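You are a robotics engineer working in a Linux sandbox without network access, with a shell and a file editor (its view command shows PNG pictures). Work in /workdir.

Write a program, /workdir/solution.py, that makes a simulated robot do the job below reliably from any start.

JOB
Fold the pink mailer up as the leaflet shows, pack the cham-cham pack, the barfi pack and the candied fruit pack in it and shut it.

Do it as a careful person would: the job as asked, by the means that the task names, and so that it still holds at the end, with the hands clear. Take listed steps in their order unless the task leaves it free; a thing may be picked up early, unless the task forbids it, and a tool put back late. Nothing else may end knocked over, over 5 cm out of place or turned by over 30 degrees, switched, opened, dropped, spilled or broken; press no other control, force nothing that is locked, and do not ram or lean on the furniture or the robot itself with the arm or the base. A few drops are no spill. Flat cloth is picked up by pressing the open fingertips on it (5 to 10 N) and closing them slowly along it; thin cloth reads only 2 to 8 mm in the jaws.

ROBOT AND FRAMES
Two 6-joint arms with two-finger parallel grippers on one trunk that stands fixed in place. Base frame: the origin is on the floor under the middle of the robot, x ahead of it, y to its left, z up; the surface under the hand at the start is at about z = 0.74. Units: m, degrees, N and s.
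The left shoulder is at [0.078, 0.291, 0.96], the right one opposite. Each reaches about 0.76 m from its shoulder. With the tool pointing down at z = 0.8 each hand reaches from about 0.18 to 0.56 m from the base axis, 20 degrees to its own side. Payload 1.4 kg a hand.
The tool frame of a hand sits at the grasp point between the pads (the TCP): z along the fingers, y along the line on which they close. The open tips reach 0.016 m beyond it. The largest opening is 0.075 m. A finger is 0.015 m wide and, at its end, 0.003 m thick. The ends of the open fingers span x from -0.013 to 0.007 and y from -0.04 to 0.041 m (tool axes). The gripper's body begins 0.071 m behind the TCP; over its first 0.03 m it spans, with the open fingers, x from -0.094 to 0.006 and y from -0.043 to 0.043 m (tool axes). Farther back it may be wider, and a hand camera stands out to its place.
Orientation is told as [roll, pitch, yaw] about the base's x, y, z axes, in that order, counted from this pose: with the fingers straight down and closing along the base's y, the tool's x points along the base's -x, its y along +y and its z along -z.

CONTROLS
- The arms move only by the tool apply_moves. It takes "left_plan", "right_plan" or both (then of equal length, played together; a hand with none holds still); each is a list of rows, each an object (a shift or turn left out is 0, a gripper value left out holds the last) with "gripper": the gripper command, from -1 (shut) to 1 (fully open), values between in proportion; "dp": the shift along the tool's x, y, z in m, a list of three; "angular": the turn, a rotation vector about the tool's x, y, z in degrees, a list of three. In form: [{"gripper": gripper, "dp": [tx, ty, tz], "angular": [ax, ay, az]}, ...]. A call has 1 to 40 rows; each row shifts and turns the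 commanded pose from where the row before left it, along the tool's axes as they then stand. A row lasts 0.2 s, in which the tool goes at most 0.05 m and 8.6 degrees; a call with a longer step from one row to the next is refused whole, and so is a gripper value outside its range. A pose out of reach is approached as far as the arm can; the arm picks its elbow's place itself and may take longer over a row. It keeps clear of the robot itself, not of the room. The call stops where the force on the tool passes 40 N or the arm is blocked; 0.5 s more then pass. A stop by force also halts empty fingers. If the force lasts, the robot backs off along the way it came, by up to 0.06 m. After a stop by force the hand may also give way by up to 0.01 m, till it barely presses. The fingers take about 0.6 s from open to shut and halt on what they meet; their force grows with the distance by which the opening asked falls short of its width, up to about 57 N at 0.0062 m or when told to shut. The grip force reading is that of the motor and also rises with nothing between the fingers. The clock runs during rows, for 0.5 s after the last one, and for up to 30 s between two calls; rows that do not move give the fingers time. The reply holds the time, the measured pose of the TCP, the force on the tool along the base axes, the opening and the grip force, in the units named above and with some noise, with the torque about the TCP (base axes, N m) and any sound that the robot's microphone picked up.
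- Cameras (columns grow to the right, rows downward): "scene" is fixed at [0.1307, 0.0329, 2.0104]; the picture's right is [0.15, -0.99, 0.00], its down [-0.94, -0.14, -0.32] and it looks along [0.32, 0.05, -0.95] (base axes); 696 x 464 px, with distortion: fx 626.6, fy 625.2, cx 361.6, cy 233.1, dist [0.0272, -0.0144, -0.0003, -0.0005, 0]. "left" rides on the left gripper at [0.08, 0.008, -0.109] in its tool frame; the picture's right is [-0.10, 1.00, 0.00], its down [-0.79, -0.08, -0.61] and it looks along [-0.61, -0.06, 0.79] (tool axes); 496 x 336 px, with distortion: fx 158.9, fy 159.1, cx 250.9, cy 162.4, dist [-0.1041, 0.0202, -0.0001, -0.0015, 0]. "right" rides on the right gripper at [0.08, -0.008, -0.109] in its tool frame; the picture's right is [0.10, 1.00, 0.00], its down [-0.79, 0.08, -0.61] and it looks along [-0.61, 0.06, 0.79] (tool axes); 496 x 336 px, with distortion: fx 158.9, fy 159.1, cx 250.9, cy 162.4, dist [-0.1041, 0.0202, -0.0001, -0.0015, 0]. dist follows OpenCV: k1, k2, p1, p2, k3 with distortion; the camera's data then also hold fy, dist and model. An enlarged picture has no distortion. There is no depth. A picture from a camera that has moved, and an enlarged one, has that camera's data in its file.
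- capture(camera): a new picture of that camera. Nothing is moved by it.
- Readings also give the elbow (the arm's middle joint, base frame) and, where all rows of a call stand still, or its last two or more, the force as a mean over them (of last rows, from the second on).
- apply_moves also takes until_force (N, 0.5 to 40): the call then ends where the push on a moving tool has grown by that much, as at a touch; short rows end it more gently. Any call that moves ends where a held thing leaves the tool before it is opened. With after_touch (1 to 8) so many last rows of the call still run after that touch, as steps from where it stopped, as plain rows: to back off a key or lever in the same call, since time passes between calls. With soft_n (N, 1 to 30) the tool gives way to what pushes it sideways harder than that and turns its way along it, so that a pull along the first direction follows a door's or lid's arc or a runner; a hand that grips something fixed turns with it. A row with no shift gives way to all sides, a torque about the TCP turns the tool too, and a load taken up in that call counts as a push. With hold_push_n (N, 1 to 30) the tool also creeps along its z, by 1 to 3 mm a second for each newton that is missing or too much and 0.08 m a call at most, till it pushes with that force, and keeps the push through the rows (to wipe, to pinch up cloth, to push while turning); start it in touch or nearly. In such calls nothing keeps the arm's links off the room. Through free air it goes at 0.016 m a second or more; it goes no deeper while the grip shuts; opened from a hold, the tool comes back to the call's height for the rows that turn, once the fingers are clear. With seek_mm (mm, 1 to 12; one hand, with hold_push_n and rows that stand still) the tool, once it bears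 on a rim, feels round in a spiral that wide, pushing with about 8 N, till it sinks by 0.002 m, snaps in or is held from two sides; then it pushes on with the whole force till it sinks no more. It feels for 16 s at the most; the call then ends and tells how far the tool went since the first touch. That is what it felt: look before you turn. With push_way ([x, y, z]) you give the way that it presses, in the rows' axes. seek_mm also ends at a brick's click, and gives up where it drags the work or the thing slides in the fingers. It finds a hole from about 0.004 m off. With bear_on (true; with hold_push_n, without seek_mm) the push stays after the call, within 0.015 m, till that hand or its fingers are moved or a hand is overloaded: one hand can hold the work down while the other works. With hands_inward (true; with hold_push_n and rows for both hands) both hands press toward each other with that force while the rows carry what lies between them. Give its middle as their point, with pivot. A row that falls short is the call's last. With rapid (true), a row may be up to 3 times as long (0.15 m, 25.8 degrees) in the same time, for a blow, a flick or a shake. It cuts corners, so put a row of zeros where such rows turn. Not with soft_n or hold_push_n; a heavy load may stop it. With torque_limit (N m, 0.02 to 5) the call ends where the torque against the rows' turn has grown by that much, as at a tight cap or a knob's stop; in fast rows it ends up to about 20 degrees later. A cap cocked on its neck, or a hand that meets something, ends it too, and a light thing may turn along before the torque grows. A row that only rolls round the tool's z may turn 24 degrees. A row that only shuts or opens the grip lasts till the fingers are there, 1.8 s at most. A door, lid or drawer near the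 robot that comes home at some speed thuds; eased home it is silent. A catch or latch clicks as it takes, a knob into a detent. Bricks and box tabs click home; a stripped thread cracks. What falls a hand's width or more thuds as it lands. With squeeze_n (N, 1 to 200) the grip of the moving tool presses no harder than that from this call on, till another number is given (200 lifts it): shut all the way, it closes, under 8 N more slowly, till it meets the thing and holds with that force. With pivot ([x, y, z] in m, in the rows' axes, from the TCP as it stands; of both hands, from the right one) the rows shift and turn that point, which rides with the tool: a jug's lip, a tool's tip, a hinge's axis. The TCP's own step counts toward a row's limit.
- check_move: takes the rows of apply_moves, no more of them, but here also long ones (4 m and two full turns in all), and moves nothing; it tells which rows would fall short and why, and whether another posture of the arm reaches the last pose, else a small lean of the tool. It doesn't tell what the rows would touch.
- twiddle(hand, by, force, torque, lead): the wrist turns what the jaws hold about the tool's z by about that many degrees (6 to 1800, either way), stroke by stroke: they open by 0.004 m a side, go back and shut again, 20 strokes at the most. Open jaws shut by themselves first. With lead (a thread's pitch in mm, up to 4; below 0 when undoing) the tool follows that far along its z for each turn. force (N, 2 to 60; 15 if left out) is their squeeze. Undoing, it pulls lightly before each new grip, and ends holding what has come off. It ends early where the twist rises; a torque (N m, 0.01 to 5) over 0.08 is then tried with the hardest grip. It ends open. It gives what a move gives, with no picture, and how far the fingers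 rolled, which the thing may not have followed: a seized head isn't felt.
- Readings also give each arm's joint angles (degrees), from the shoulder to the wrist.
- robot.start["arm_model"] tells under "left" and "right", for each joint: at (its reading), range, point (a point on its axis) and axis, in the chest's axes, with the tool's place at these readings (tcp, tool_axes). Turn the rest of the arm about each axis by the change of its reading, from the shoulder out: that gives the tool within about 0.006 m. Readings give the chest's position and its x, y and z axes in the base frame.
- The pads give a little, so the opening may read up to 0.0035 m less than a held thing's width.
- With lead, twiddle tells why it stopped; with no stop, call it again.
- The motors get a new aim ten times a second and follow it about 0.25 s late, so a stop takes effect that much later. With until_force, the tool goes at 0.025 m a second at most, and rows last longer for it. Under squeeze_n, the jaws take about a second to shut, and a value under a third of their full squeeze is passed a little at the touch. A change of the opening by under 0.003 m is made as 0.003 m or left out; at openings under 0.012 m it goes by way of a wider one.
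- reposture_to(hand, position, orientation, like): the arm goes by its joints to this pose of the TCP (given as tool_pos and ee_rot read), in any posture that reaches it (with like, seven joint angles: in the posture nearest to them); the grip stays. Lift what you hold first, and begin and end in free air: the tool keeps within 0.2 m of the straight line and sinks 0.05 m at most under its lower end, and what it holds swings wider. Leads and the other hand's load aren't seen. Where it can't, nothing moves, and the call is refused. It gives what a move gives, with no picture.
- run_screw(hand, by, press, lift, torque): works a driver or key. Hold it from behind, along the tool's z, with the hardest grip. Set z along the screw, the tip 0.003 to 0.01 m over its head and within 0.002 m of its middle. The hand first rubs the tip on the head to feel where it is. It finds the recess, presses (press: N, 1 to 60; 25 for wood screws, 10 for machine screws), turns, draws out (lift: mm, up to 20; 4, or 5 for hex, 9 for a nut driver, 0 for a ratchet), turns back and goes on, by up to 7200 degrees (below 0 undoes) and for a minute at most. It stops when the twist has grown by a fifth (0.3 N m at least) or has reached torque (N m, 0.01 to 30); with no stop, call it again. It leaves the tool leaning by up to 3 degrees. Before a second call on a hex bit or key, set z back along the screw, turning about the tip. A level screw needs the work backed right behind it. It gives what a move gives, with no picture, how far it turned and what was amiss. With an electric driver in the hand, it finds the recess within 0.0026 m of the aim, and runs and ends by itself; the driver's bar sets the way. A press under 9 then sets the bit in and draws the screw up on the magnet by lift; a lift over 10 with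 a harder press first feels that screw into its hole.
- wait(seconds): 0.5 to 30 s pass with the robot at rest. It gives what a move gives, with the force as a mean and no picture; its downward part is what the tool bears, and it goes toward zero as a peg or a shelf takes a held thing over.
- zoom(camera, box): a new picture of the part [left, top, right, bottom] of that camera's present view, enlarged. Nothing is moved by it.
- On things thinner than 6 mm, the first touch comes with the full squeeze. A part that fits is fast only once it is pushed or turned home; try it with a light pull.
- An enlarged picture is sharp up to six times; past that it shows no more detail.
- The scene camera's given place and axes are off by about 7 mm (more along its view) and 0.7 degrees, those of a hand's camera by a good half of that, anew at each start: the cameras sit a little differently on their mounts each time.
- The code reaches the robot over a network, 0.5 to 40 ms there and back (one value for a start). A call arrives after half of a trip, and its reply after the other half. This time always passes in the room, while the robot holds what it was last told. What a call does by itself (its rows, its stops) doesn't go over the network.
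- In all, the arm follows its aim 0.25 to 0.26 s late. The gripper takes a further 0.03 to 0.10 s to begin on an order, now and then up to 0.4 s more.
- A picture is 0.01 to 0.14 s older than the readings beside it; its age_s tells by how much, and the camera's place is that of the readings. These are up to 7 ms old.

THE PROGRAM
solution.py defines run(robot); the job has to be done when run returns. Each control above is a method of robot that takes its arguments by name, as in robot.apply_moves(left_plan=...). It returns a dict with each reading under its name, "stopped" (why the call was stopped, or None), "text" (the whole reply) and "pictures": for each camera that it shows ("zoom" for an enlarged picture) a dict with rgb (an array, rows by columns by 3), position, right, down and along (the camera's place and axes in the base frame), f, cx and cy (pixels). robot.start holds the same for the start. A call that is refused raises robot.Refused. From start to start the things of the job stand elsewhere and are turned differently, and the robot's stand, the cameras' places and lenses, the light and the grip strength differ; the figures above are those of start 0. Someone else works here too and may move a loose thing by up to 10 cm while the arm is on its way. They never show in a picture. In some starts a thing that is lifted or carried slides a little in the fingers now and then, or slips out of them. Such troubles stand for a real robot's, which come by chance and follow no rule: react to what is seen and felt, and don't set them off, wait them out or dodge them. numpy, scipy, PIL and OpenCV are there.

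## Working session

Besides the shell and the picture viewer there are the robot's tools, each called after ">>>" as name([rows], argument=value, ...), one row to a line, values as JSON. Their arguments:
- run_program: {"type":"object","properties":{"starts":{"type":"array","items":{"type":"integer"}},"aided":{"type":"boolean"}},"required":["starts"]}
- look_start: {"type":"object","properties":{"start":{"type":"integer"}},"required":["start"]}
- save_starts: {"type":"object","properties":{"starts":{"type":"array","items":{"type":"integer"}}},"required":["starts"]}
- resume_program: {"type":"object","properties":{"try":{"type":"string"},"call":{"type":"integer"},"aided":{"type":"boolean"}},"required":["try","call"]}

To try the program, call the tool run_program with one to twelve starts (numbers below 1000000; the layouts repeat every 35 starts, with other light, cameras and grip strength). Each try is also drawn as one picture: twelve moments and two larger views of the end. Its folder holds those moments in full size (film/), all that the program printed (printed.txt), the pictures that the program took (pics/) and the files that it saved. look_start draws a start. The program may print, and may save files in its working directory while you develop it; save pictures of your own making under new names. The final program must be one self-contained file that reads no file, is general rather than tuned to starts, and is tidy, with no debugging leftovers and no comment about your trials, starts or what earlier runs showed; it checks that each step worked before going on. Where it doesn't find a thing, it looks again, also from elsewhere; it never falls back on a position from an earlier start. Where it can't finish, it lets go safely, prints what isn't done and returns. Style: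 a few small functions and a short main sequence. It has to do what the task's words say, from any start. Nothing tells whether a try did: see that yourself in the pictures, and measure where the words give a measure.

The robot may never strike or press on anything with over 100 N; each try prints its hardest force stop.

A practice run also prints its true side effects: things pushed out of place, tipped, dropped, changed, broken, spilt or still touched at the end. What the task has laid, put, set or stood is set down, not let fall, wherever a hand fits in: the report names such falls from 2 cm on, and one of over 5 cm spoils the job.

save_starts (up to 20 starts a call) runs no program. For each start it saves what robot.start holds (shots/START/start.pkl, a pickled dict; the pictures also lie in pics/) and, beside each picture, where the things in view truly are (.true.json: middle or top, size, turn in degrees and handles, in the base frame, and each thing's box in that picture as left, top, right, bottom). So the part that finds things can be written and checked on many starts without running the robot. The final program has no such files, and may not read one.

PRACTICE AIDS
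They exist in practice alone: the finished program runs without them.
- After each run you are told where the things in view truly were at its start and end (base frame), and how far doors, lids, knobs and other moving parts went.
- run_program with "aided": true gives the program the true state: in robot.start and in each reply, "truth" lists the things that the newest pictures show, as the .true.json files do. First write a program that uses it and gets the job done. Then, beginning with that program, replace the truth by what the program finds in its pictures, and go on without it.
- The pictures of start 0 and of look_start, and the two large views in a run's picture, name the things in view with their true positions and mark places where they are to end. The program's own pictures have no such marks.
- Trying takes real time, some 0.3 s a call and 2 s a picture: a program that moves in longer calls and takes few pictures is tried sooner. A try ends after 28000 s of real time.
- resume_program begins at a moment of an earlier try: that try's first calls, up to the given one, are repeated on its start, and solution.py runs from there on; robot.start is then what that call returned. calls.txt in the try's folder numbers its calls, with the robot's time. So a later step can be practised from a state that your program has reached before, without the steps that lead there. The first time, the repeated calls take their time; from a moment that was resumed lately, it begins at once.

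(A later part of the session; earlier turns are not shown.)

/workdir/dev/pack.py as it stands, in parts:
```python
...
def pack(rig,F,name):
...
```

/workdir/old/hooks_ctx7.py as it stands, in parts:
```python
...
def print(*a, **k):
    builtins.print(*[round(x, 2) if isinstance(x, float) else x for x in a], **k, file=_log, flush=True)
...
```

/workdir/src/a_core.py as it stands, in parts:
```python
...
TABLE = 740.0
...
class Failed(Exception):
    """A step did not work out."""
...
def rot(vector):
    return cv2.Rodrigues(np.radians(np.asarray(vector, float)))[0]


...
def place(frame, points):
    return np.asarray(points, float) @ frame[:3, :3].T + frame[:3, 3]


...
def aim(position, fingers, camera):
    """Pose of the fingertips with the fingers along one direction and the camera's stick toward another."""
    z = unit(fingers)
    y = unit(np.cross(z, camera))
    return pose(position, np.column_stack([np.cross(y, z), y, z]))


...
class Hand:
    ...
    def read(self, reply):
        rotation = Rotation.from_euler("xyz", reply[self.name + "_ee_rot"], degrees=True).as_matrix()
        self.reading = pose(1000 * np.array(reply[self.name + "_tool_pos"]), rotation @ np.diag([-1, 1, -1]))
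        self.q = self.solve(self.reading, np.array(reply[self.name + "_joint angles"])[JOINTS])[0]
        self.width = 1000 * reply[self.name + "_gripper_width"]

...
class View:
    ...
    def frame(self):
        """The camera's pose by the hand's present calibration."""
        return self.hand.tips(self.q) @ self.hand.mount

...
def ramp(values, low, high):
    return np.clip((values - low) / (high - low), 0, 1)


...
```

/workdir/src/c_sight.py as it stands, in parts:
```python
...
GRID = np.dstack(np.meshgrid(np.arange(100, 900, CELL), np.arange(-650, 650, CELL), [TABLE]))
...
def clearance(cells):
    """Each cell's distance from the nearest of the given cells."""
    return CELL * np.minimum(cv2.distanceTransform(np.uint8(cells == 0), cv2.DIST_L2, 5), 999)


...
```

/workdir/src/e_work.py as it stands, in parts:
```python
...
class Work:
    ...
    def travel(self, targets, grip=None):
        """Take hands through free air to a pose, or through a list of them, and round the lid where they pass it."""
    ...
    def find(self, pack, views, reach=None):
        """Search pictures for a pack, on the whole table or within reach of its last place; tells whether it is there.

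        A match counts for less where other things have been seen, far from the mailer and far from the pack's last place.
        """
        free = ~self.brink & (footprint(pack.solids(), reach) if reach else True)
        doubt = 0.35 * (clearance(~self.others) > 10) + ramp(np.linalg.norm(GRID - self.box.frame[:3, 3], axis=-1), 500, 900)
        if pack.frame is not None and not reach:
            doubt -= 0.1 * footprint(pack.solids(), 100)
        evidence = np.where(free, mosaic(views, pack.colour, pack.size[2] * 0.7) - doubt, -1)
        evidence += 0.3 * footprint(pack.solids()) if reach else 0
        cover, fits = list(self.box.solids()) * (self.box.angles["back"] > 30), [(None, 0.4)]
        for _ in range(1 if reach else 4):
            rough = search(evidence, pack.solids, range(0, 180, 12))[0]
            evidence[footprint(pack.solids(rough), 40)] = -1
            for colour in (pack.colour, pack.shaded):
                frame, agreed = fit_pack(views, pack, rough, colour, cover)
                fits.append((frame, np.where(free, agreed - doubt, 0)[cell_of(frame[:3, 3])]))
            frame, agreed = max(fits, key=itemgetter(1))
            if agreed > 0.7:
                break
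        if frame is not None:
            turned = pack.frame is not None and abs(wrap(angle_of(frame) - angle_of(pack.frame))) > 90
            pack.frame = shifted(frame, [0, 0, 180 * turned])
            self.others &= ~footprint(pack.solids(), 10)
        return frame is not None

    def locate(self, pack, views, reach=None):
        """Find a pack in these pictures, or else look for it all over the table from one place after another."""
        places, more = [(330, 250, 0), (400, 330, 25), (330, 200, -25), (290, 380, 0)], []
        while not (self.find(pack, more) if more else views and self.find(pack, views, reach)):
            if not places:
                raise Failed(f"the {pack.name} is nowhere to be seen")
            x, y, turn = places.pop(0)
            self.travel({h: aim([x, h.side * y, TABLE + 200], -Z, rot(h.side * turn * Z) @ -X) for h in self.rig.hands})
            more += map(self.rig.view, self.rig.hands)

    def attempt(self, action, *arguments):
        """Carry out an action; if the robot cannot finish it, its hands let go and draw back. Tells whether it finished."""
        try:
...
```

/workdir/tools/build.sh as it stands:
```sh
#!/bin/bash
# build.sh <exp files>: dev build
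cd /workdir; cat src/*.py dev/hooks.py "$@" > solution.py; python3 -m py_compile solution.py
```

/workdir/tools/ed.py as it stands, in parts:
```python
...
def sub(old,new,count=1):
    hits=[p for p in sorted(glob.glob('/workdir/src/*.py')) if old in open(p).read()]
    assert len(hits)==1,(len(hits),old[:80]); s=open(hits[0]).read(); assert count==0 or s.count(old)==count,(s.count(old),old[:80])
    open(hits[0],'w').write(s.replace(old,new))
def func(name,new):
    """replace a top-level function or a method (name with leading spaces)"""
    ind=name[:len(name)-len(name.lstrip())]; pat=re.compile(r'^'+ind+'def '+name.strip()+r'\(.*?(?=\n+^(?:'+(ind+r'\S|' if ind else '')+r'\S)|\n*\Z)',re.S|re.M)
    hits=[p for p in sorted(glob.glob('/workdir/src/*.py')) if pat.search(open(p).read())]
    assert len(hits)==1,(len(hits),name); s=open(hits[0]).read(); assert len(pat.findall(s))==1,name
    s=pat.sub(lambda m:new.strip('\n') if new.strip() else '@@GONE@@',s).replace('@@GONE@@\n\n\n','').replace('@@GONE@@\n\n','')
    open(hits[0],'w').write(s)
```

```bash
cd /workdir; cat > /tmp/e1.py <<'EOF'
exec(open('/workdir/tools/ed.py').read())
func('    locate', '''    def locate(self, pack, views, reach=None):
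        """Find a pack in these pictures, or else look for it all over the table from two places and, if need be, more."""
        if views and self.find(pack, views, reach):
            return
        views = []
        for x, y, turn in (330, 250, 0), (400, 330, 25), (330, 200, -25), (290, 380, 0):
            self.travel({h: aim([x, h.side * y, TABLE + 200], -Z, rot(h.side * turn * Z) @ -X) for h in self.rig.hands})
            views += map(self.rig.view, self.rig.hands)
            if len(views) > 2 and self.find(pack, views):
                return
        raise Failed(f"the {pack.name} is nowhere to be seen")
''')
sub('''        doubt = 0.35 * (clearance(~self.others) > 10) + ramp(np.linalg.norm(GRID - self.box.frame[:3, 3], axis=-1), 500, 900)
''','''        remote = ramp(np.linalg.norm(GRID - self.box.frame[:3, 3], axis=-1), 500, 900) + ramp(GRID[..., 0], 740, 900)
        doubt = 0.35 * (clearance(~self.others) > 10) + remote
''')
sub("A match counts for less where other things have been seen, far from the mailer and far from the pack's last place.","A match counts for less where other things have been seen, far out on the table and far from the pack's last place.")
EOF
cat tools/ed.py; python3 /tmp/e1.py; git diff --stat 2>/dev/null | tail -1; diff old/src_092/e_work.py src/e_work.py; sed -n '/^RESUME, UNTIL/,$p' dev/hooks.py; grep -n "^def agreement" -A12 src/c_sight.py; grep -n "^class Window" -A32 src/c_sight.py
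```

```text
import glob,re
def sub(old,new,count=1):
    hits=[p for p in sorted(glob.glob('/workdir/src/*.py')) if old in open(p).read()]
    assert len(hits)==1,(len(hits),old[:80]); s=open(hits[0]).read(); assert count==0 or s.count(old)==count,(s.count(old),old[:80])
    open(hits[0],'w').write(s.replace(old,new))
def func(name,new):
    """replace a top-level function or a method (name with leading spaces)"""
    ind=name[:len(name)-len(name.lstrip())]; pat=re.compile(r'^'+ind+'def '+name.strip()+r'\(.*?(?=\n+^(?:'+(ind+r'\S|' if ind else '')+r'\S)|\n*\Z)',re.S|re.M)
    hits=[p for p in sorted(glob.glob('/workdir/src/*.py')) if pat.search(open(p).read())]
    assert len(hits)==1,(len(hits),name); s=open(hits[0]).read(); assert len(pat.findall(s))==1,name
    s=pat.sub(lambda m:new.strip('\n') if new.strip() else '@@GONE@@',s).replace('@@GONE@@\n\n\n','').replace('@@GONE@@\n\n','')
    open(hits[0],'w').write(s)
86c86
<         A match counts for less where other things have been seen, far from the mailer and far from the pack's last place.
---
>         A match counts for less where other things have been seen, far out on the table and far from the pack's last place.
89c89,90
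<         doubt = 0.35 * (clearance(~self.others) > 10) + ramp(np.linalg.norm(GRID - self.box.frame[:3, 3], axis=-1), 500, 900)
---
>         remote = ramp(np.linalg.norm(GRID - self.box.frame[:3, 3], axis=-1), 500, 900) + ramp(GRID[..., 0], 740, 900)
>         doubt = 0.35 * (clearance(~self.others) > 10) + remote
111,116c112,116
<         """Find a pack in these pictures, or else look for it all over the table from one place after another."""
<         places, more = [(330, 250, 0), (400, 330, 25), (330, 200, -25), (290, 380, 0)], []
<         while not (self.find(pack, more) if more else views and self.find(pack, views, reach)):
<             if not places:
<                 raise Failed(f"the {pack.name} is nowhere to be seen")
<             x, y, turn = places.pop(0)
---
>         """Find a pack in these pictures, or else look for it all over the table from two places and, if need be, more."""
>         if views and self.find(pack, views, reach):
>             return
>         views = []
>         for x, y, turn in (330, 250, 0), (400, 330, 25), (330, 200, -25), (290, 380, 0):
118c118,121
<             more += map(self.rig.view, self.rig.hands)
---
>             views += map(self.rig.view, self.rig.hands)
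>             if len(views) > 2 and self.find(pack, views):
>                 return
>         raise Failed(f"the {pack.name} is nowhere to be seen")
RESUME, UNTIL = None, None
def run(robot):
    t0 = time.time(); names = [s.__name__ for s in STEPS]; steps = list(STEPS); rig = None
    try:
        if RESUME:
            work = load(robot, f'{RESUME[0]}/ck_{RESUME[1]}.pkl'); steps = steps[names.index(RESUME[1]):]; rig = work.rig
        else:
            rig = Rig(Spy(robot)); G.work = work = Work(rig)
        log('SITES', sites(work))
        for step in steps:
            save(work, step.__name__)
            if step.__name__ == UNTIL: break
            step(work)
        log('END', G.spy.clock, tr(), tpacks() if tbox() else '')
    except (Failed, robot.Refused) as e:
        log('GIVEN UP', G.spy.n, e, '|', ' > '.join(f'{f.name}:{f.lineno}' for f in traceback.extract_tb(e.__traceback__))); release(rig); print('given up:', e)
    except Exception: log(traceback.format_exc()); print('crash')
    log('real', time.time() - t0, 'cpu', time.process_time())
_wedged0 = wedged
def wedged(work, lid):
    b = _wedged0(work, lid); t = tbox()
    log(f"WEDGED L{b.angles['lid']:.0f} T{b.angles['flap']:.0f}", *([f"true L{t.angles['lid']:.0f} T{t.angles['flap']:.0f}"] if t else []))
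    return b
71:def agreement(windows, solids):
72-    """How much of what can be seen of the solids has the right colour, from -1 to 1."""
73-    seen = np.concatenate([window.evidence[window.outline(solids) > 0] for window in windows])
74-    return seen.sum() / (np.abs(seen).sum() + 300)
75-
76-
77-def climb(score, best, steps, rounds):
78-    """Values that score better than any near them, by a pattern search with halving steps."""
79-    top = score(best)
80-    for scale in 0.5 ** np.arange(rounds):
81-        before = None
82-        while before != top:
83-            before = top
50:class Window:
51-    """Evidence from the part of a picture round a point, redrawn without distortion."""
52-
53-    def __init__(self, view, centre, radius, colour, size):
54-        eye = view.frame[:3, 3]
55-        self.frame = aim(eye, centre - eye, view.frame[:3, 0])
56-        self.lens = {"f": size / 2 / min(1.4, radius / np.linalg.norm(centre - eye)), "cx": size / 2, "cy": size / 2}
57-        rays = np.dstack(np.meshgrid(*[np.arange(size) - size / 2] * 2, [self.lens["f"]]))
58-        self.colours = view.colours(place(self.frame, rays))
59-        self.evidence = np.float32(colour(self.colours))
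60-        ways = rays @ self.frame[:3, :3].T
61-        self.ground = eye + ways * (TABLE - eye[2]) / np.minimum(ways[..., 2:], -1)
62-
63-    def outline(self, solids):
64-        return filled(self.evidence.shape, [project(self.lens, self.frame, corners) for corners in solids])
65-
66-    def score(self, solids):
67-        mask = self.outline(solids)
68-        return cv2.mean(self.evidence, mask)[0] * cv2.countNonZero(mask)
69-
70-
71-def agreement(windows, solids):
72-    """How much of what can be seen of the solids has the right colour, from -1 to 1."""
73-    seen = np.concatenate([window.evidence[window.outline(solids) > 0] for window in windows])
74-    return seen.sum() / (np.abs(seen).sum() + 300)
75-
76-
77-def climb(score, best, steps, rounds):
78-    """Values that score better than any near them, by a pattern search with halving steps."""
79-    top = score(best)
80-    for scale in 0.5 ** np.arange(rounds):
81-        before = None
82-        while before != top:
```

```bash
cd /workdir; cat > dev/x.py <<'EOF'
RESUME, UNTIL = ('092_start76', 'pack_all'), None
EOF
tools/build.sh dev/x.py
```

```text
(no output)
```

>>> resume_program(try="092_start76", call=267, aided=true)

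```text
start 76: the program ran to its end; ended at 865 s after 131 calls; force stops 0; side effects: none; picture: runs/098_start76/film.png
truly, at the start (base frame, m): pink mailer middle [0.404, 0.012, 0.741], turned -19.0 degrees; cham-cham pack middle [0.4, -0.165, 0.752], turned 75.0 degrees; pink mailer inside top [0.406, 0.016, 0.743], turned -19.0 degrees; barfi pack middle [0.414, 0.311, 0.75], turned -128.0 degrees; candied fruit pack middle [0.603, -0.171, 0.75], turned 109.0 degrees; pink mailer left back ear middle [0.329, 0.122, 0.741], turned to 0.0 degrees (shut 90.0, open 0.0); pink mailer left outer wall middle [0.293, 0.051, 0.741], turned to -0.0 degrees (shut 90.0, open 0.0); pink mailer left wall top middle [0.263, 0.062, 0.741], turned to -0.0 degrees (shut 90.0, open 0.0); pink mailer left lid wing middle [0.365, 0.195, 0.741], turned to 0.0 degrees (shut 90.0, open 0.0); pink mailer left inner wall middle [0.233, 0.072, 0.741], turned to -0.0 degrees (shut 90.0, open 0.0); pink mailer back wall middle [0.431, 0.088, 0.741], turned to -0.0 degrees (shut 90.0, open 0.0); press spindle middle [0.348, -0.492, 0.786], turned 90.0 degrees; steel leg sleeve middle [0.322, -0.437, 0.773], turned -90.0 degrees; brass pillar sleeve middle [0.374, -0.437, 0.789], turned -90.0 degrees; pink mailer lid middle [0.457, 0.162, 0.741], turned to -0.0 degrees (shut 90.0, open 0.0); pink mailer left front ear middle [0.277, -0.027, 0.741], turned to -0.0 degrees (shut 90.0, open 0.0)
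truly, at the end (base frame, m): brass pillar sleeve middle [0.374, -0.327, 0.789], turned -90.0 degrees; pink mailer right wall top middle [0.469, -0.106, 0.799], turned to 91.9 degrees (shut 90.0, open 0.0); pink mailer left wall top middle [0.473, 0.065, 0.799], turned to 92.8 degrees (shut 90.0, open 0.0); steel leg sleeve middle [0.322, -0.327, 0.773], turned -90.0 degrees; pink mailer right outer wall middle [0.469, -0.109, 0.771], turned to 89.5 degrees (shut 90.0, open 0.0); pink mailer right lid wing middle [0.47, -0.097, 0.776], turned to 91.9 degrees (shut 90.0, open 0.0); brass pillar sleeve middle [0.374, -0.382, 0.789], turned -90.0 degrees; pink mailer right inner wall middle [0.469, -0.102, 0.771], turned to 87.3 degrees (shut 90.0, open 0.0); pink mailer left outer wall middle [0.473, 0.068, 0.771], turned to 89.5 degrees (shut 90.0, open 0.0); pink mailer left lid wing middle [0.474, 0.056, 0.776], turned to 91.3 degrees (shut 90.0, open 0.0); pink mailer left inner wall middle [0.473, 0.061, 0.771], turned to 86.5 degrees (shut 90.0, open 0.0); steel leg sleeve middle [0.322, -0.382, 0.773], turned -90.0 degrees; pink mailer lid middle [0.471, -0.02, 0.797], turned to 91.3 degrees (shut 90.0, open 0.0); brass pillar sleeve middle [0.374, -0.437, 0.789], turned -90.0 degrees; pink mailer front wall middle [0.419, -0.019, 0.77], turned to 89.1 degrees (shut 90.0, open 0.0); peg board middle [0.348, -0.407, 0.754], turned -90.0 degrees
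truly, parts that move: pink mailer left back ear turns from 90 (shut) to 0 (open) degrees: 0 at the start, 0 to 165.3 on the way, 89.4 at the end; pink mailer left outer wall turns from 90 (shut) to 0 (open) degrees: -0 at the start, -0 to 90.5 on the way, 89.5 at the end; pink mailer left wall top turns from 90 (shut) to 0 (open) degrees: -0 at the start, -0 to 96.3 on the way, 92.8 at the end; pink mailer left lid wing turns from 90 (shut) to 0 (open) degrees: 0 at the start, 0 to 167.1 on the way, 91.3 at the end; pink mailer left inner wall turns from 90 (shut) to 0 (open) degrees: -0 at the start, -0 to 111.7 on the way, 86.5 at the end; pink mailer back wall turns from 90 (shut) to 0 (open) degrees: -0 at the start, -0 to 91.3 on the way, 91.3 at the end; pink mailer lid turns from 90 (shut) to 0 (open) degrees: -0 at the start, -1.5 to 91.4 on the way, 91.3 at the end; pink mailer left front ear turns from 90 (shut) to 0 (open) degrees: -0 at the start, -18.7 to 153.6 on the way, 89.4 at the end
```

```bash
cd /workdir; cut -c1-200 runs/098_start76/log.txt | grep -v "release:" | sed -n '/TRY put_in candied/,$p' | head -120; tail -c 1500 runs/098_start76/printed.txt; ls runs/098_start76
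```

```text
TRY put_in candied fruit pack
#298 t659 pick_up:1102 r[274 168 86] e[0 1 7] r1 w74.8 | [398 26 y-90] F89 B89 rfe89 rbe89 rw1 ro90 rt92 ri87 lfe89 lbe89 lo90 lt93 li86
PACK #299 candi agreed 0.90 [563 -249 y110] err [ 3.6 -3.4  0.3]
PACK #299 candi agreed 0.90 [563 -249 y110] err [ 3.6 -3.7  0.3]
#300 t661 pick_up:1108 r[275 166 8] e[1 0 -1] r0 w74.8 | [398 26 y-90] F89 B89 rfe89 rbe89 rw1 ro90 rt92 ri87 lfe89 lbe89 lo90 lt93 li86
#301 t667 pick_up:1109 r[275 166 4] e[1 -1 -5] r0 w0.0 | [398 26 y-90] F89 B89 rfe89 rbe89 rw1 ro90 rt92 ri87 lfe89 lbe89 lo90 lt93 li86
#302 t668 pick_up:1110 r[275 166 26] e[1 -1 -3] r0 w0.0 | [398 26 y-90] F89 B89 rfe89 rbe89 rw1 ro90 rt92 ri87 lfe89 lbe89 lo90 lt93 li86
FAILED put_in Failed the candied fruit pack is not in the jaws
#309 t683 logged:1919 l[-214 -31 189] e[1 0 -1] r0 w0.0 r[214 -26 192] e[-1 2 2] r1 w0.0 | [398 26 y-90] F89 B89 rfe89 rbe89 rw1 ro90 rt92 ri87 lfe89 lbe89 lo90 lt93 li86
LOOK #311 agreed 0.74 [400 27 y-90] moved [-1.3 -3.5  0.5] err [-1.3  1.5  0.6] cpu0.2  chamin[ 5. 12. 15.]y0 barfin[-31.  10.  37.]y179 cand[ 573. -171.  750.]y20
#312 t687 logged:1919 l[-171 39 293] e[-1 0 3] r0 w0.0 r[170 40 289] e[0 -2 -1] r0 w0.0 | [398 26 y-90] F89 B89 rfe89 rbe89 rw1 ro90 rt92 ri87 lfe89 lbe89 lo90 lt93 li86
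LOOK #314 agreed 0.67 [402 27 y-90] moved [-1.  -1.   0.2] err [-1.1  4.   0.3] cpu0.4  chamin[ 5. 12. 15.]y0 barfin[-31.  10.  37.]y179 cand[ 573. -171.  750.]y20
PACK #314 candi agreed -0.89 [427 -8 y-179] err [-78.5 203.8 -19.3]
PACK #314 candi agreed 0.00 [-25 -578 y60] err [-702.6 -170.2   39.3]
#315 t692 locate:940 l[-224 -69 202] e[-1 1 2] r0 w0.0 r[276 -64 198] e[-1 2 -2] r0 w0.0 | [398 26 y-90] F89 B89 rfe89 rbe89 rw1 ro90 rt92 ri87 lfe89 lbe89 lo90 lt93 li86
#318 t694 locate:940 l[-307 -1 198] e[-3 0 -2] r0 w0.0 r[357 4 197] e[1 1 -3] r0 w0.0 | [398 26 y-90] F89 B89 rfe89 rbe89 rw1 ro90 rt92 ri87 lfe89 lbe89 lo90 lt93 li86
PACK #320 candi agreed 0.77 [574 -173 y109] err [ 0.3 -2.6 -1.7]
PACK #320 candi agreed 0.69 [575 -173 y109] err [ 1.  -3.1 -1.7]
TRY set_aside candied fruit pack [550 -185 y-71]
#321 t698 pick_up:1102 r[198 175 79] e[0 -2 0] r0 w75.0 | [398 26 y-90] F89 B89 rfe89 rbe89 rw1 ro90 rt92 ri87 lfe89 lbe89 lo90 lt93 li86
PACK #322 candi agreed 0.88 [576 -168 y111] err [3.8 1.4 0.3]
PACK #322 candi agreed 0.87 [575 -168 y110] err [ 3.5  1.5 -0.7]
#323 t700 pick_up:1108 r[191 178 8] e[-2 -1 -1] r0 w61.9 | [398 26 y-90] F89 B89 rfe89 rbe89 rw1 ro90 rt92 ri87 lfe89 lbe89 lo90 lt93 li86
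#324 t704 pick_up:1109 r[191 177 6] e[-2 -2 -3] r0 w39.5 | [398 26 y-90] F89 B89 rfe89 rbe89 rw1 ro90 rt92 ri87 lfe89 lbe89 lo90 lt93 li86
#325 t705 pick_up:1110 r[191 177 22] e[-2 -2 -7] r1 w39.5 | [398 26 y-90] F89 B89 rfe89 rbe89 rw1 ro90 rt92 ri87 lfe89 lbe89 lo90 lt93 li86
#326 t708 deliver:1124 r[211 150 46] e[1 -3 -3] r1 w39.5 | [398 26 y-90] F89 B89 rfe89 rbe89 rw1 ro90 rt92 ri87 lfe89 lbe89 lo90 lt93 li86
#327 t709 set_aside:1137 r[212 150 6] e[2 -3 -3] r1 w39.5 | [398 26 y-90] F89 B89 rfe89 rbe89 rw1 ro90 rt92 ri87 lfe89 lbe89 lo90 lt93 li86
#328 t711 set_aside:1138 r[212 149 4] e[2 -4 -5] r1 w62.6 | [398 26 y-90] F89 B89 rfe89 rbe89 rw1 ro90 rt92 ri87 lfe89 lbe89 lo90 lt93 li86
#329 t713 set_aside:1139 r[211 154 78] e[1 1 -1] r1 w62.6 | [398 26 y-90] F89 B89 rfe89 rbe89 rw1 ro90 rt92 ri87 lfe89 lbe89 lo90 lt93 li86
PACK #330 candi agreed 0.89 [549 -186 y108] err [ 5.2 -1.5 -0.2]
PACK #330 candi agreed 0.87 [549 -186 y108] err [ 5.  -1.5  0.3]
TRY put_in candied fruit pack
#331 t717 pick_up:1102 r[210 152 78] e[-1 0 -1] r0 w74.5 | [398 26 y-90] F89 B89 rfe89 rbe89 rw1 ro90 rt92 ri87 lfe89 lbe89 lo90 lt93 li86
PACK #332 candi agreed 0.91 [546 -187 y109] err [ 1.7 -1.7  1.3]
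PACK #332 candi agreed 0.89 [546 -187 y108] err [ 2.  -1.5  0.8]
#333 t719 pick_up:1108 r[211 148 8] e[-1 -1 -1] r0 w74.5 | [398 26 y-90] F89 B89 rfe89 rbe89 rw1 ro90 rt92 ri87 lfe89 lbe89 lo90 lt93 li86
#334 t723 pick_up:1109 r[212 147 6] e[-1 -2 -3] r1 w54.6 | [398 26 y-90] F89 B89 rfe89 rbe89 rw1 ro90 rt92 ri87 lfe89 lbe89 lo90 lt93 li86
#335 t724 pick_up:1110 r[212 147 25] e[-1 -2 -4] r1 w54.6 | [398 26 y-90] F89 B89 rfe89 rbe89 rw1 ro90 rt92 ri87 lfe89 lbe89 lo90 lt93 li86
#336 t729 deliver:1124 r[40 -8 96] e[-2 -2 -1] r0 w54.6 | [398 26 y-90] F89 B89 rfe89 rbe89 rw1 ro90 rt92 ri87 lfe89 lbe89 lo90 lt93 li86
#337 t731 put_in:1236 r[46 6 39] e[4 -6 -5] r2 w54.6 | [398 26 y-90] F89 B89 rfe89 rbe89 rw1 ro90 rt92 ri87 lfe89 lbe89 lo90 lt93 li86
#338 t732 put_in:1237 r[44 8 40] e[3 -4 -5] r1 w62.6 | [398 26 y-90] F89 B89 rfe89 rbe89 rw1 ro90 rt92 ri87 lfe89 lbe89 lo90 lt93 li86
#339 t735 put_in:1238 r[170 -30 121] e[-2 1 4] r1 w62.6 | [398 26 y-90] F89 B89 rfe89 rbe89 rw1 ro90 rt92 ri87 lfe89 lbe89 lo90 lt93 li86
#340 t739 logged:1919 l[-214 -33 192] e[2 0 2] r0 w0.0 r[214 -28 189] e[0 1 -1] r0 w0.0 | [398 26 y-90] F89 B89 rfe89 rbe89 rw1 ro90 rt92 ri87 lfe89 lbe89 lo90 lt93 li86
LOOK #342 agreed 0.81 [401 25 y-90] moved [ 2.2 -1.8  0. ] err [1.2 2.2 0.3] cpu0.2  chamin[ 5. 12. 15.]y0 barfin[-31.  10.  37.]y179 candin[45.  5. 37.]y90
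#343 t743 logged:1919 l[-172 38 290] e[0 0 0] r0 w0.0 r[170 39 290] e[1 -1 0] r0 w0.0 | [398 26 y-90] F89 B89 rfe89 rbe89 rw1 ro90 rt92 ri87 lfe89 lbe89 lo90 lt93 li86
LOOK #345 agreed 0.77 [403 25 y-90] moved [2.  0.5 0. ] err [0.9 4.5 0.3] cpu0.4  chamin[ 5. 12. 15.]y0 barfin[-31.  10.  37.]y179 candin[45.  5. 37.]y90
PACK #345 candi agreed 0.74 [408 -19 y-89] err [ 4.8 -0.3  0.2]
CHECKPOINT fold_wings call 345 t 742.9 cpu7
TRY crease_wings
#346 t746 crease_wings:1663 l[-147 57 146] e[0 2 -2] r0 w39.9 r[148 58 147] e[0 1 -1] r0 w39.9 | [398 26 y-90] F89 B89 rfe89 rbe89 rw1 ro90 rt92 ri87 lfe89 lbe89 lo90 lt93 li86
#347 t748 take_card:1002 l[-106 55 117] e[1 -1 0] r0 w39.9 r[107 57 117] e[-2 1 0] r0 w39.9 | [398 26 y-90] F89 B89 rfe89 rbe89 rw1 ro90 rt92 ri87 lfe89 lbe89 lo90 lt93 li86
#348 t749 take_card:1003 l[-107 51 117] e[1 -1 0] r0 w2.1 r[107 55 116] e[-1 0 -1] r0 w2.1 | [401 26 y-91] F89 B89 rfe89 rbe89 ro90 rt92 ri87 lfe89 lbe89 lo90 lt93 li86
#349 t753 crease_wings:1665 l[-83 22 119] e[-1 1 2] r1 w2.1 r[81 23 117] e[-1 0 0] r0 w2.1 | [461 -9 y-90] F89 B89 rfe89 rbe89 rw80 ro90 rt92 ri87 lfe89 lbe89 lw80 lo90 lt93 li86
#350 t755 crease_wings:1669 l[-92 25 121] e[0 3 4] r1 w2.1 r[61 26 117] e[0 -1 0] r0 w2.1 | [461 -10 y-90] F89 B89 rfe89 rbe89 rw117 ro90 rt92 ri87 lfe89 lbe89 lw63 lo90 lt93 li86
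#352 t765 crease_wings:1669 l[-64 25 119] e[0 0 2] r1 w2.1 r[90 26 118] e[1 2 1] r1 w2.1 | [461 -12 y-89] F89 B89 rfe89 rbe89 rw64 ro90 rt92 ri87 lfe89 lbe89 lw117 lo90 lt93 li86
#354 t775 crease_wings:1671 l[-90 24 121] e[0 4 4] r1 w2.1 r[86 25 118] e[1 1 1] r1 w2.1 | [462 -12 y-90] F89 B89 rfe89 rbe89 rw70 ro90 rt92 ri87 lfe89 lbe89 lw71 lo90 lt93 li86
#355 t776 crease_wings:1672 l[-89 24 121] e[1 4 4] r1 w24.1 r[86 25 118] e[1 1 1] r1 w24.1 | [462 -12 y-90] F89 B89 rfe89 rbe89 rw68 ro90 rt92 ri87 lfe89 lbe89 lw69 lo90 lt93 li86
#356 t780 crease_wings:1673 l[-123 36 114] e[0 -1 -2] r0 w39.1 r[117 42 117] e[0 1 1] r0 w39.1 | [462 -12 y-90] F89 B89 rfe89 rbe89 rw68 ro90 rt92 ri87 lfe89 lbe89 lw69 lo90 lt93 li86
#357 t784 crease_wings:1675 l[-61 38 112] e[-7 -1 -4] r2 w32.1 r[52 39 114] e[5 -1 -2] r2 w32.1 | [463 -13 y-90] F89 B89 L-1 rfe89 rbe89 rw134 ro90 rt92 ri87 lfe89 lbe89 lw126 lo90 lt93 li86
#358 t786 crease_wings:1676 l[-59 51 113] e[-6 2 -3] r1 w8.4 r[48 52 113] e[5 0 -3] r1 w9.0 | [461 -14 y-90] F89 B89 L-1 rfe89 rbe89 rw169 ro90 rt92 ri87 lfe89 lbe89 lw167 lo90 lt93 li86
#359 t789 crease_wings:1677 l[-136 36 116] e[-2 -1 0] r0 w38.0 r[125 42 115] e[-1 2 -1] r0 w37.6 | [462 -14 y-90] F89 B89 L-1 rfe89 rbe89 rw92 ro90 rt92 ri87 lfe89 lbe89 lw91 lo90 lt93 li86
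#360 t792 logged:1919 l[-219 -52 192] e[1 -1 2] r0 w0.0 r[209 -50 193] e[-1 3 3] r1 w0.0 | [462 -14 y-90] F89 B89 L-1 rfe89 rbe89 rw92 ro90 rt92 ri87 lfe89 lbe89 lw91 lo90 lt93 li86
LOOK #362 agreed 0.81 [464 -14 y-89] moved [4.2 2.  0.2] err [0.1 2.2 1. ] rw94/92 lw93/91 L0/-1 cpu0.3  chamin[ 5.  9. 15.]y-0 barfin[-31.   7.  37.]y179 candin[44.  1. 37.]y90
#363 t797 logged:1919 l[-174 19 290] e[0 0 0] r0 w0.0 r[166 16 289] e[1 -1 -1] r0 w0.0 | [462 -14 y-90] F89 B89 L-1 rfe89 rbe89 rw92 ro90 rt92 ri87 lfe89 lbe89 lw91 lo90 lt93 li86
LOOK #365 agreed 0.81 [467 -13 y-89] moved [3.5 4.8 0.1] err [-0.7  5.   0.8] rw92/92 lw91/91 L0/-1 cpu0.6  chamin[ 5.  9. 15.]y-0 barfin[-31.   7.  37.]y179 candin[44.  1. 37.]y90
CHECKPOINT fold_flap call 365 t 796.9 cpu8
TRY crease_flap
#366 t804 crease_flap:1702 r[106 52 204] e[-1 1 -1] r0 w44.3 | [462 -14 y-90] F90 B90 L-1 rfe89 rbe89 rw92 ro90 rt92 ri87 lfe89 lbe89 lw91 lo90 lt93 li86
#367 t806 take_card:1002 r[49 56 191] e[-1 -1 1] r0 w44.3 | [462 -14 y-90] F90 B90 L-1 rfe89 rbe89 rw92 ro90 rt92 ri87 lfe89 lbe89 lw91 lo90 lt93 li86
#368 t808 take_card:1003 r[48 56 190] e[-1 -1 0] r1 w2.1 | [462 -14 y-90] F90 B90 L-2 T1 rfe89 rbe89 rw92 ro90 rt92 ri87 lfe89 lbe89 lw91 lo90 lt93 li86
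#369 t809 crease_flap:1704 r[48 54 191] e[2 1 1] r0 w2.1 | [462 -14 y-90] F90 B90 rfe89 rbe89 rw92 ro90 rt92 ri87 lfe89 lbe89 lw91 lo90 lt93 li86
#370 t813 crease_flap:1706 r[49 18 156] e[2 -4 1] r1 w2.1 | [461 -14 y-89] F90 B90 L4 T93 rfe89 rbe89 rw92 ro90 rt92 ri87 lfe89 lbe89 lw91 lo90 lt93 li86
#372 t822 crease_flap:1708 r[49 24 176] e[1 0 2] r1 w2.1 | [463 -12 y-90] F90 B90 L2 T59 rfe89 rbe89 rw92 ro90 rt92 ri87 lfe89 lbe89 lw91 lo90 lt93 li86
#373 t824 crease_flap:1709 r[49 25 177] e[1 0 3] r1 w24.1 | [463 -12 y-90] F90 B90 L1 T54 rfe89 rbe89 rw92 ro90 rt92 ri87 lfe89 lbe89 lw91 lo90 lt93 li86
#374 t825 crease_flap:1710 r[115 7 188] e[1 2 2] r1 w24.1 | [463 -12 y-90] F90 B90 L1 T54 rfe89 rbe89 rw92 ro90 rt92 ri87 lfe89 lbe89 lw91 lo90 lt93 li86
#375 t829 logged:1919 l[-218 -53 188] e[0 0 -2] r0 w0.0 r[212 -52 189] e[-1 1 -1] r0 w0.0 | [463 -12 y-90] F90 B90 L1 T54 rfe89 rbe89 rw92 ro90 rt92 ri87 lfe89 lbe89 lw91 lo90 lt93 li86
LOOK #377 agreed 0.76 [464 -10 y-89] moved [0. 2. 0.] err [-2.1  1.2  1.1] T57/54 L0/1 cpu0.3  chamin[ 5.  9. 15.]y0 barfin[-30.   7.  37.]y179 candin[45.  2. 37.]y90
#378 t833 logged:1919 l[-173 16 290] e[0 -1 0] r0 w0.0 r[167 18 293] e[0 1 3] r0 w0.0 | [463 -12 y-90] F90 B90 L1 T54 rfe89 rbe89 rw92 ro90 rt92 ri87 lfe89 lbe89 lw91 lo90 lt93 li86
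LOOK #380 agreed 0.78 [468 -10 y-89] moved [ 0.2  6.  -0.5] err [-2.   5.2  0.6] T56/54 L0/1 cpu0.5  chamin[ 5.  9. 15.]y0 barfin[-30.   7.  37.]y179 candin[45.  2. 37.]y90
CHECKPOINT shut_lid call 380 t 833.3 cpu9
TRY tuck_in
#381 t839 tuck_in:1768 r[8 47 210] e[-1 -1 -1] r0 w48.3 l[-216 -53 189] e[1 0 -1] r0 w0.0 | [463 -12 y-90] F90 B90 L1 T54 rfe89 rbe89 rw92 ro90 rt92 ri87 lfe89 lbe89 lw91 lo90 lt93 li86
#382 t840 tuck_in:1769 r[9 47 198] e[-1 -1 -1] r0 w48.3 | [463 -12 y-90] F90 B90 L1 T54 rfe89 rbe89 rw92 ro90 rt92 ri87 lfe89 lbe89 lw91 lo90 lt93 li86
#383 t844 tuck_in:1770 r[13 17 130] e[3 -8 -8] r3 w48.5 | [463 -12 y-90] F90 B91 L10 T118 rfe89 rbe90 rw92 ro90 rt92 ri87 lfe89 lbe89 lw91 lo90 lt93 li86
#384 t846 lead_flap:1745 r[12 6 122] e[3 -5 -4] r2 w39.7 | [462 -13 y-90] F90 B91 L21 T127 rfe89 rbe90 rw92 ro90 rt92 ri87 lfe89 lbe89 lw91 lo90 lt93 li86
LOOK #385 agreed 0.79 [464 -7 y-89] moved [-3.5 -4.   0.2] err [-6.4  2.1  0.8] L22/21 cpu0.2  chamin[ 5.  9. 15.]y0 barfin[-31.   7.  37.]y179 candin[44.  2. 37.]y90
WEDGED L22 T121 true L21 T127
#386 t848 lead_flap:1752 r[12 -5 112] e[6 -1 -1] r1 w40.5 | [460 -13 y-90] F90 B91 L32 T125 rfe89 rbe90 rw92 ro90 rt92 ri87 lfe89 lbe89 lw91 lo90 lt93 li86
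LOOK #387 agreed 0.87 [462 -6 y-89] moved [-0.2 -2.2  0.2] err [-6.7  1.8  1.4] L32/32 cpu0.2  chamin[ 4. 10. 15.]y0 barfin[-31.   7.  37.]y179 candin[44.  3. 37.]y90
WEDGED L32 T120 true L32 T125
  STOP 388 stopped in row 6 (right hand): the held thing left the tool; the commanded pose is now the | [460 -12 y-90] F90 B91 L45 T126 rfe89 rbe90 rw92 ro90 rt92 ri87 lfe89 lbe89 lw91 lo90 lt93 li86
#388 t850 lead_flap:1752 r[12 -13 100] e[5 2 0] r1 w39.9 | [460 -12 y-90] F90 B91 L45 T126 rfe89 rbe90 rw92 ro90 rt92 ri87 lfe89 lbe89 lw91 lo90 lt93 li86
LOOK #389 agreed 0.93 [463 -7 y-89] moved [ 0.5  1.  -0.5] err [-5.2  2.9  0.9] L46/45 cpu0.1  chamin[ 5. 10. 15.]y0 barfin[-31.   7.  37.]y179 candin[44.  3. 37.]y90
WEDGED L46 T121 true L45 T126
#390 t852 lead_flap:1752 r[11 -27 77] e[4 -5 -7] r2 w40.1 | [460 -12 y-90] F90 B91 L66 T117 rfe89 rbe90 rw92 ro90 rt92 ri87 lfe89 lbe89 lw91 lo90 lt93 li86
LOOK #391 agreed 0.97 [462 -7 y-90] moved [ 0.  -0.2 -0.5] err [-5.2  2.6  0.4] L66/66 cpu0.2  chamin[ 5. 10. 15.]y0 barfin[-31.   7.  37.]y179 candin[44.  3. 37.]y90
WEDGED L66 T112 true L66 T117
#392 t854 lead_flap:1752 r[12 -28 71] e[3 -2 0] r1 w40.7 | [463 -10 y-91] F90 B91 L73 T112 rfe89 rbe90 rw92 ro90 rt92 ri87 lfe89 lbe89 lw91 lo90 lt93 li86
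LOOK #393 agreed 0.97 [465 -4 y-90] moved [-2.7  3.  -0.1] err [-5.9  2.6  0.7] L72/73 cpu0.1  chamin[ 4. 10. 15.]y-0 barfin[-31.   7.  37.]y179 candin[44.  3. 37.]y90
WEDGED L72 T109 true L73 T112
#394 t858 tuck_in:1772 r[11 -29 67] e[4 2 1] r1 w46.6 | [461 -9 y-91] F89 B91 L91 T88 rfe89 rbe90 rw92 ro90 rt92 ri87 lfe89 lbe89 lw91 lo90 lt93 li86
#395 t860 tuck_in:1774 r[8 -30 125] e[1 1 -1] r0 w46.8 | [461 -9 y-91] F89 B91 L91 T88 rfe89 rbe90 rw92 ro90 rt92 ri87 lfe89 lbe89 lw91 lo90 lt93 li86
#396 t864 logged:1919 l[-219 -53 191] e[0 2 1] r1 w0.0 r[212 -45 191] e[1 2 1] r0 w0.0 | [461 -9 y-91] F89 B91 L91 T88 rfe89 rbe90 rw92 ro90 rt92 ri87 lfe89 lbe89 lw91 lo90 lt93 li86
LOOK #398 agreed 0.99 [465 -9 y-90] moved [5. 0. 0.] err [-0.   4.7  1. ] L88/91 T80/88 cpu0.4  chamin[ 5. 10. 15.]y0 barfin[-30.   7.  37.]y179 candin[45.  3. 37.]y90
END 864.5 [461 -9 y-91] F89 B91 L91 T88 rfe89 rbe90 rw92 ro90 rt92 ri87 lfe89 lbe89 lw91 lo90 lt93 li86  chamin[ 5. 10. 15.]y0 barfin[-30.   7.  37.]y179 candin[45.  3. 37.]y90
real 316.28 cpu 10.78
calls.txt
ck_fold_flap.pkl
ck_fold_wings.pkl
ck_pack_all.pkl
ck_shut_lid.pkl
film
film.png
log.txt
look_279.pkl
look_282.pkl
look_294.pkl
look_297.pkl
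look_311.pkl
look_314.pkl
look_342.pkl
look_345.pkl
look_362.pkl
look_365.pkl
look_377.pkl
look_380.pkl
look_385.pkl
look_387.pkl
look_389.pkl
look_391.pkl
look_393.pkl
look_398.pkl
pack_269.pkl
pack_282.pkl
pack_284.pkl
pack_297.pkl
pack_299.pkl
pack_314.pkl
pack_320.pkl
pack_322.pkl
pack_330.pkl
pack_332.pkl
pack_345.pkl
pics
printed.txt
solution.py
```

View /workdir/runs/098_start76/film.png

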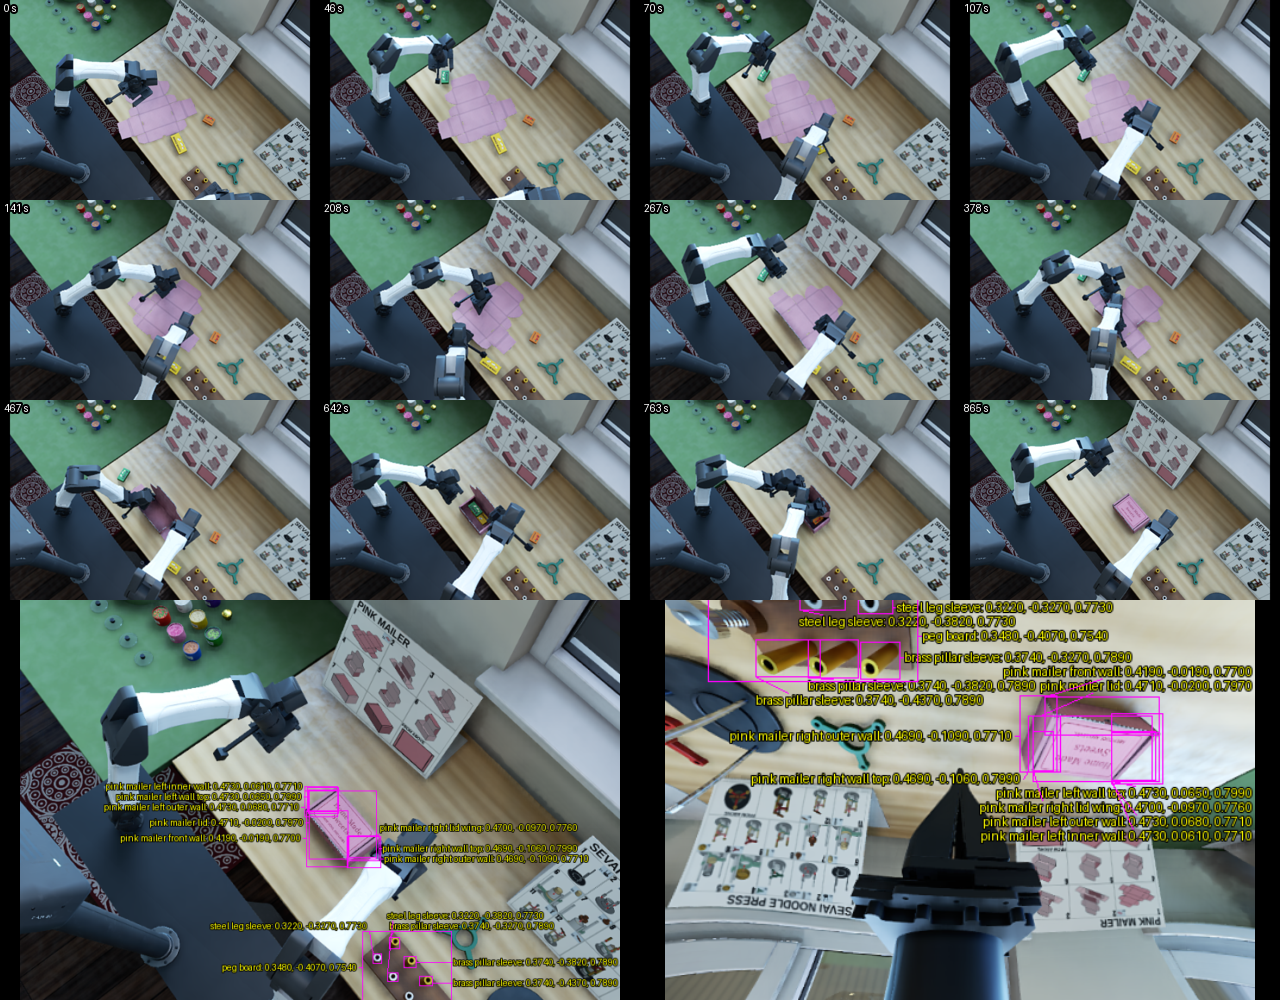

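```bash
cd /workdir; cp -r src old/src_098; cat src/*.py > solution.py; python3 -m py_compile solution.py; wc solution.py; awk '{ if (length($0)>130) print FILENAME": "FNR": "length($0) }' solution.py; python3 -m pyflakes solution.py 2>&1 | head; grep -n "open(\|pickle\|truth\|start [0-9]\|TODO\|debug" solution.py; grep -n "#" solution.py | cut -c1-200; sed -n '/^STEPS/,$p' solution.py; python3 - <<'EOF'
import ast,re,collections
s=open('/workdir/solution.py').read(); t=ast.parse(s)
words=collections.Counter(re.findall(r'[A-Za-z_][A-Za-z_0-9]*',s))
for n in ast.walk(t):
    if isinstance(n,(ast.FunctionDef,ast.ClassDef)) and words[n.name]<2: print('unused',n.name)
for n in t.body:
    if isinstance(n,ast.Assign):
        for x in ast.walk(n.targets[0]):
            if isinstance(x,ast.Name) and words[x.id]<2: print('unused',x.id)
    if isinstance(n,(ast.Import,ast.ImportFrom)):
        for a in n.names:
            if words[(a.asname or a.name)]<2: print('unused import',a.name)
print(sorted(((n.end_lineno-n.lineno+1,n.name) for n in ast.walk(t) if isinstance(n,ast.FunctionDef)),reverse=True)[:14])
EOF
```

```text
 1813 11069 86348 solution.py
solution.py: 1562: 136
solution.py: 1675: 131
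solution.py: 1765: 132
solution.py: 1768: 135
solution.py: 1770: 134
python3.13: No module named pyflakes
28:# ---------------------------------------------------------------- poses
98:# ---------------------------------------------------------------- arms
326:# ---------------------------------------------------------------- pictures
405:# ---------------------------------------------------------------- the mailer
542:# ---------------------------------------------------------------- finding things
694:# ---------------------------------------------------------------- calibration on the flat blank
826:# ---------------------------------------------------------------- the work place
829:PRY_SPOT = np.array([45, -119, 0])  # a fingertip comes down here and must not catch on the table's edge
973:# ---------------------------------------------------------------- fingertips
1027:# ---------------------------------------------------------------- handling the packs
1268:# ---------------------------------------------------------------- moving the mailer
1326:# ---------------------------------------------------------------- walls and ears
1636:# ---------------------------------------------------------------- the lid
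1639:WEDGE = np.array([  # the lid's and the flap's angle, the fingertips' distances from their crease, the load along v and z
1799:# ---------------------------------------------------------------- the job
STEPS = [make_room, fold_front, fold_ears, fold_right_side, fold_left_side, pack_all, fold_wings, fold_flap, shut_lid]


def run(robot):
    rig, steps = Rig(robot), list(STEPS)
    try:
        work = Work(rig)
        while steps:
            steps[0](work)
            steps.pop(0)
    except (Failed, robot.Refused) as error:
        release(rig)
        print(f"Stopped: {error}. Not done:", ", ".join(step.__name__.replace("_", " ") for step in steps))
unused run
[(51, 'roll_side'), (36, 'raise_back'), (29, 'fit_box'), (28, 'play'), (28, 'panels'), (27, 'fit_arms'), (27, 'find'), (26, 'push_over'), (25, 'move'), (25, 'crease_wings'), (23, 'pick_up'), (22, 'pry'), (20, 'turn_front_ear'), (20, 'calibrate')]
```

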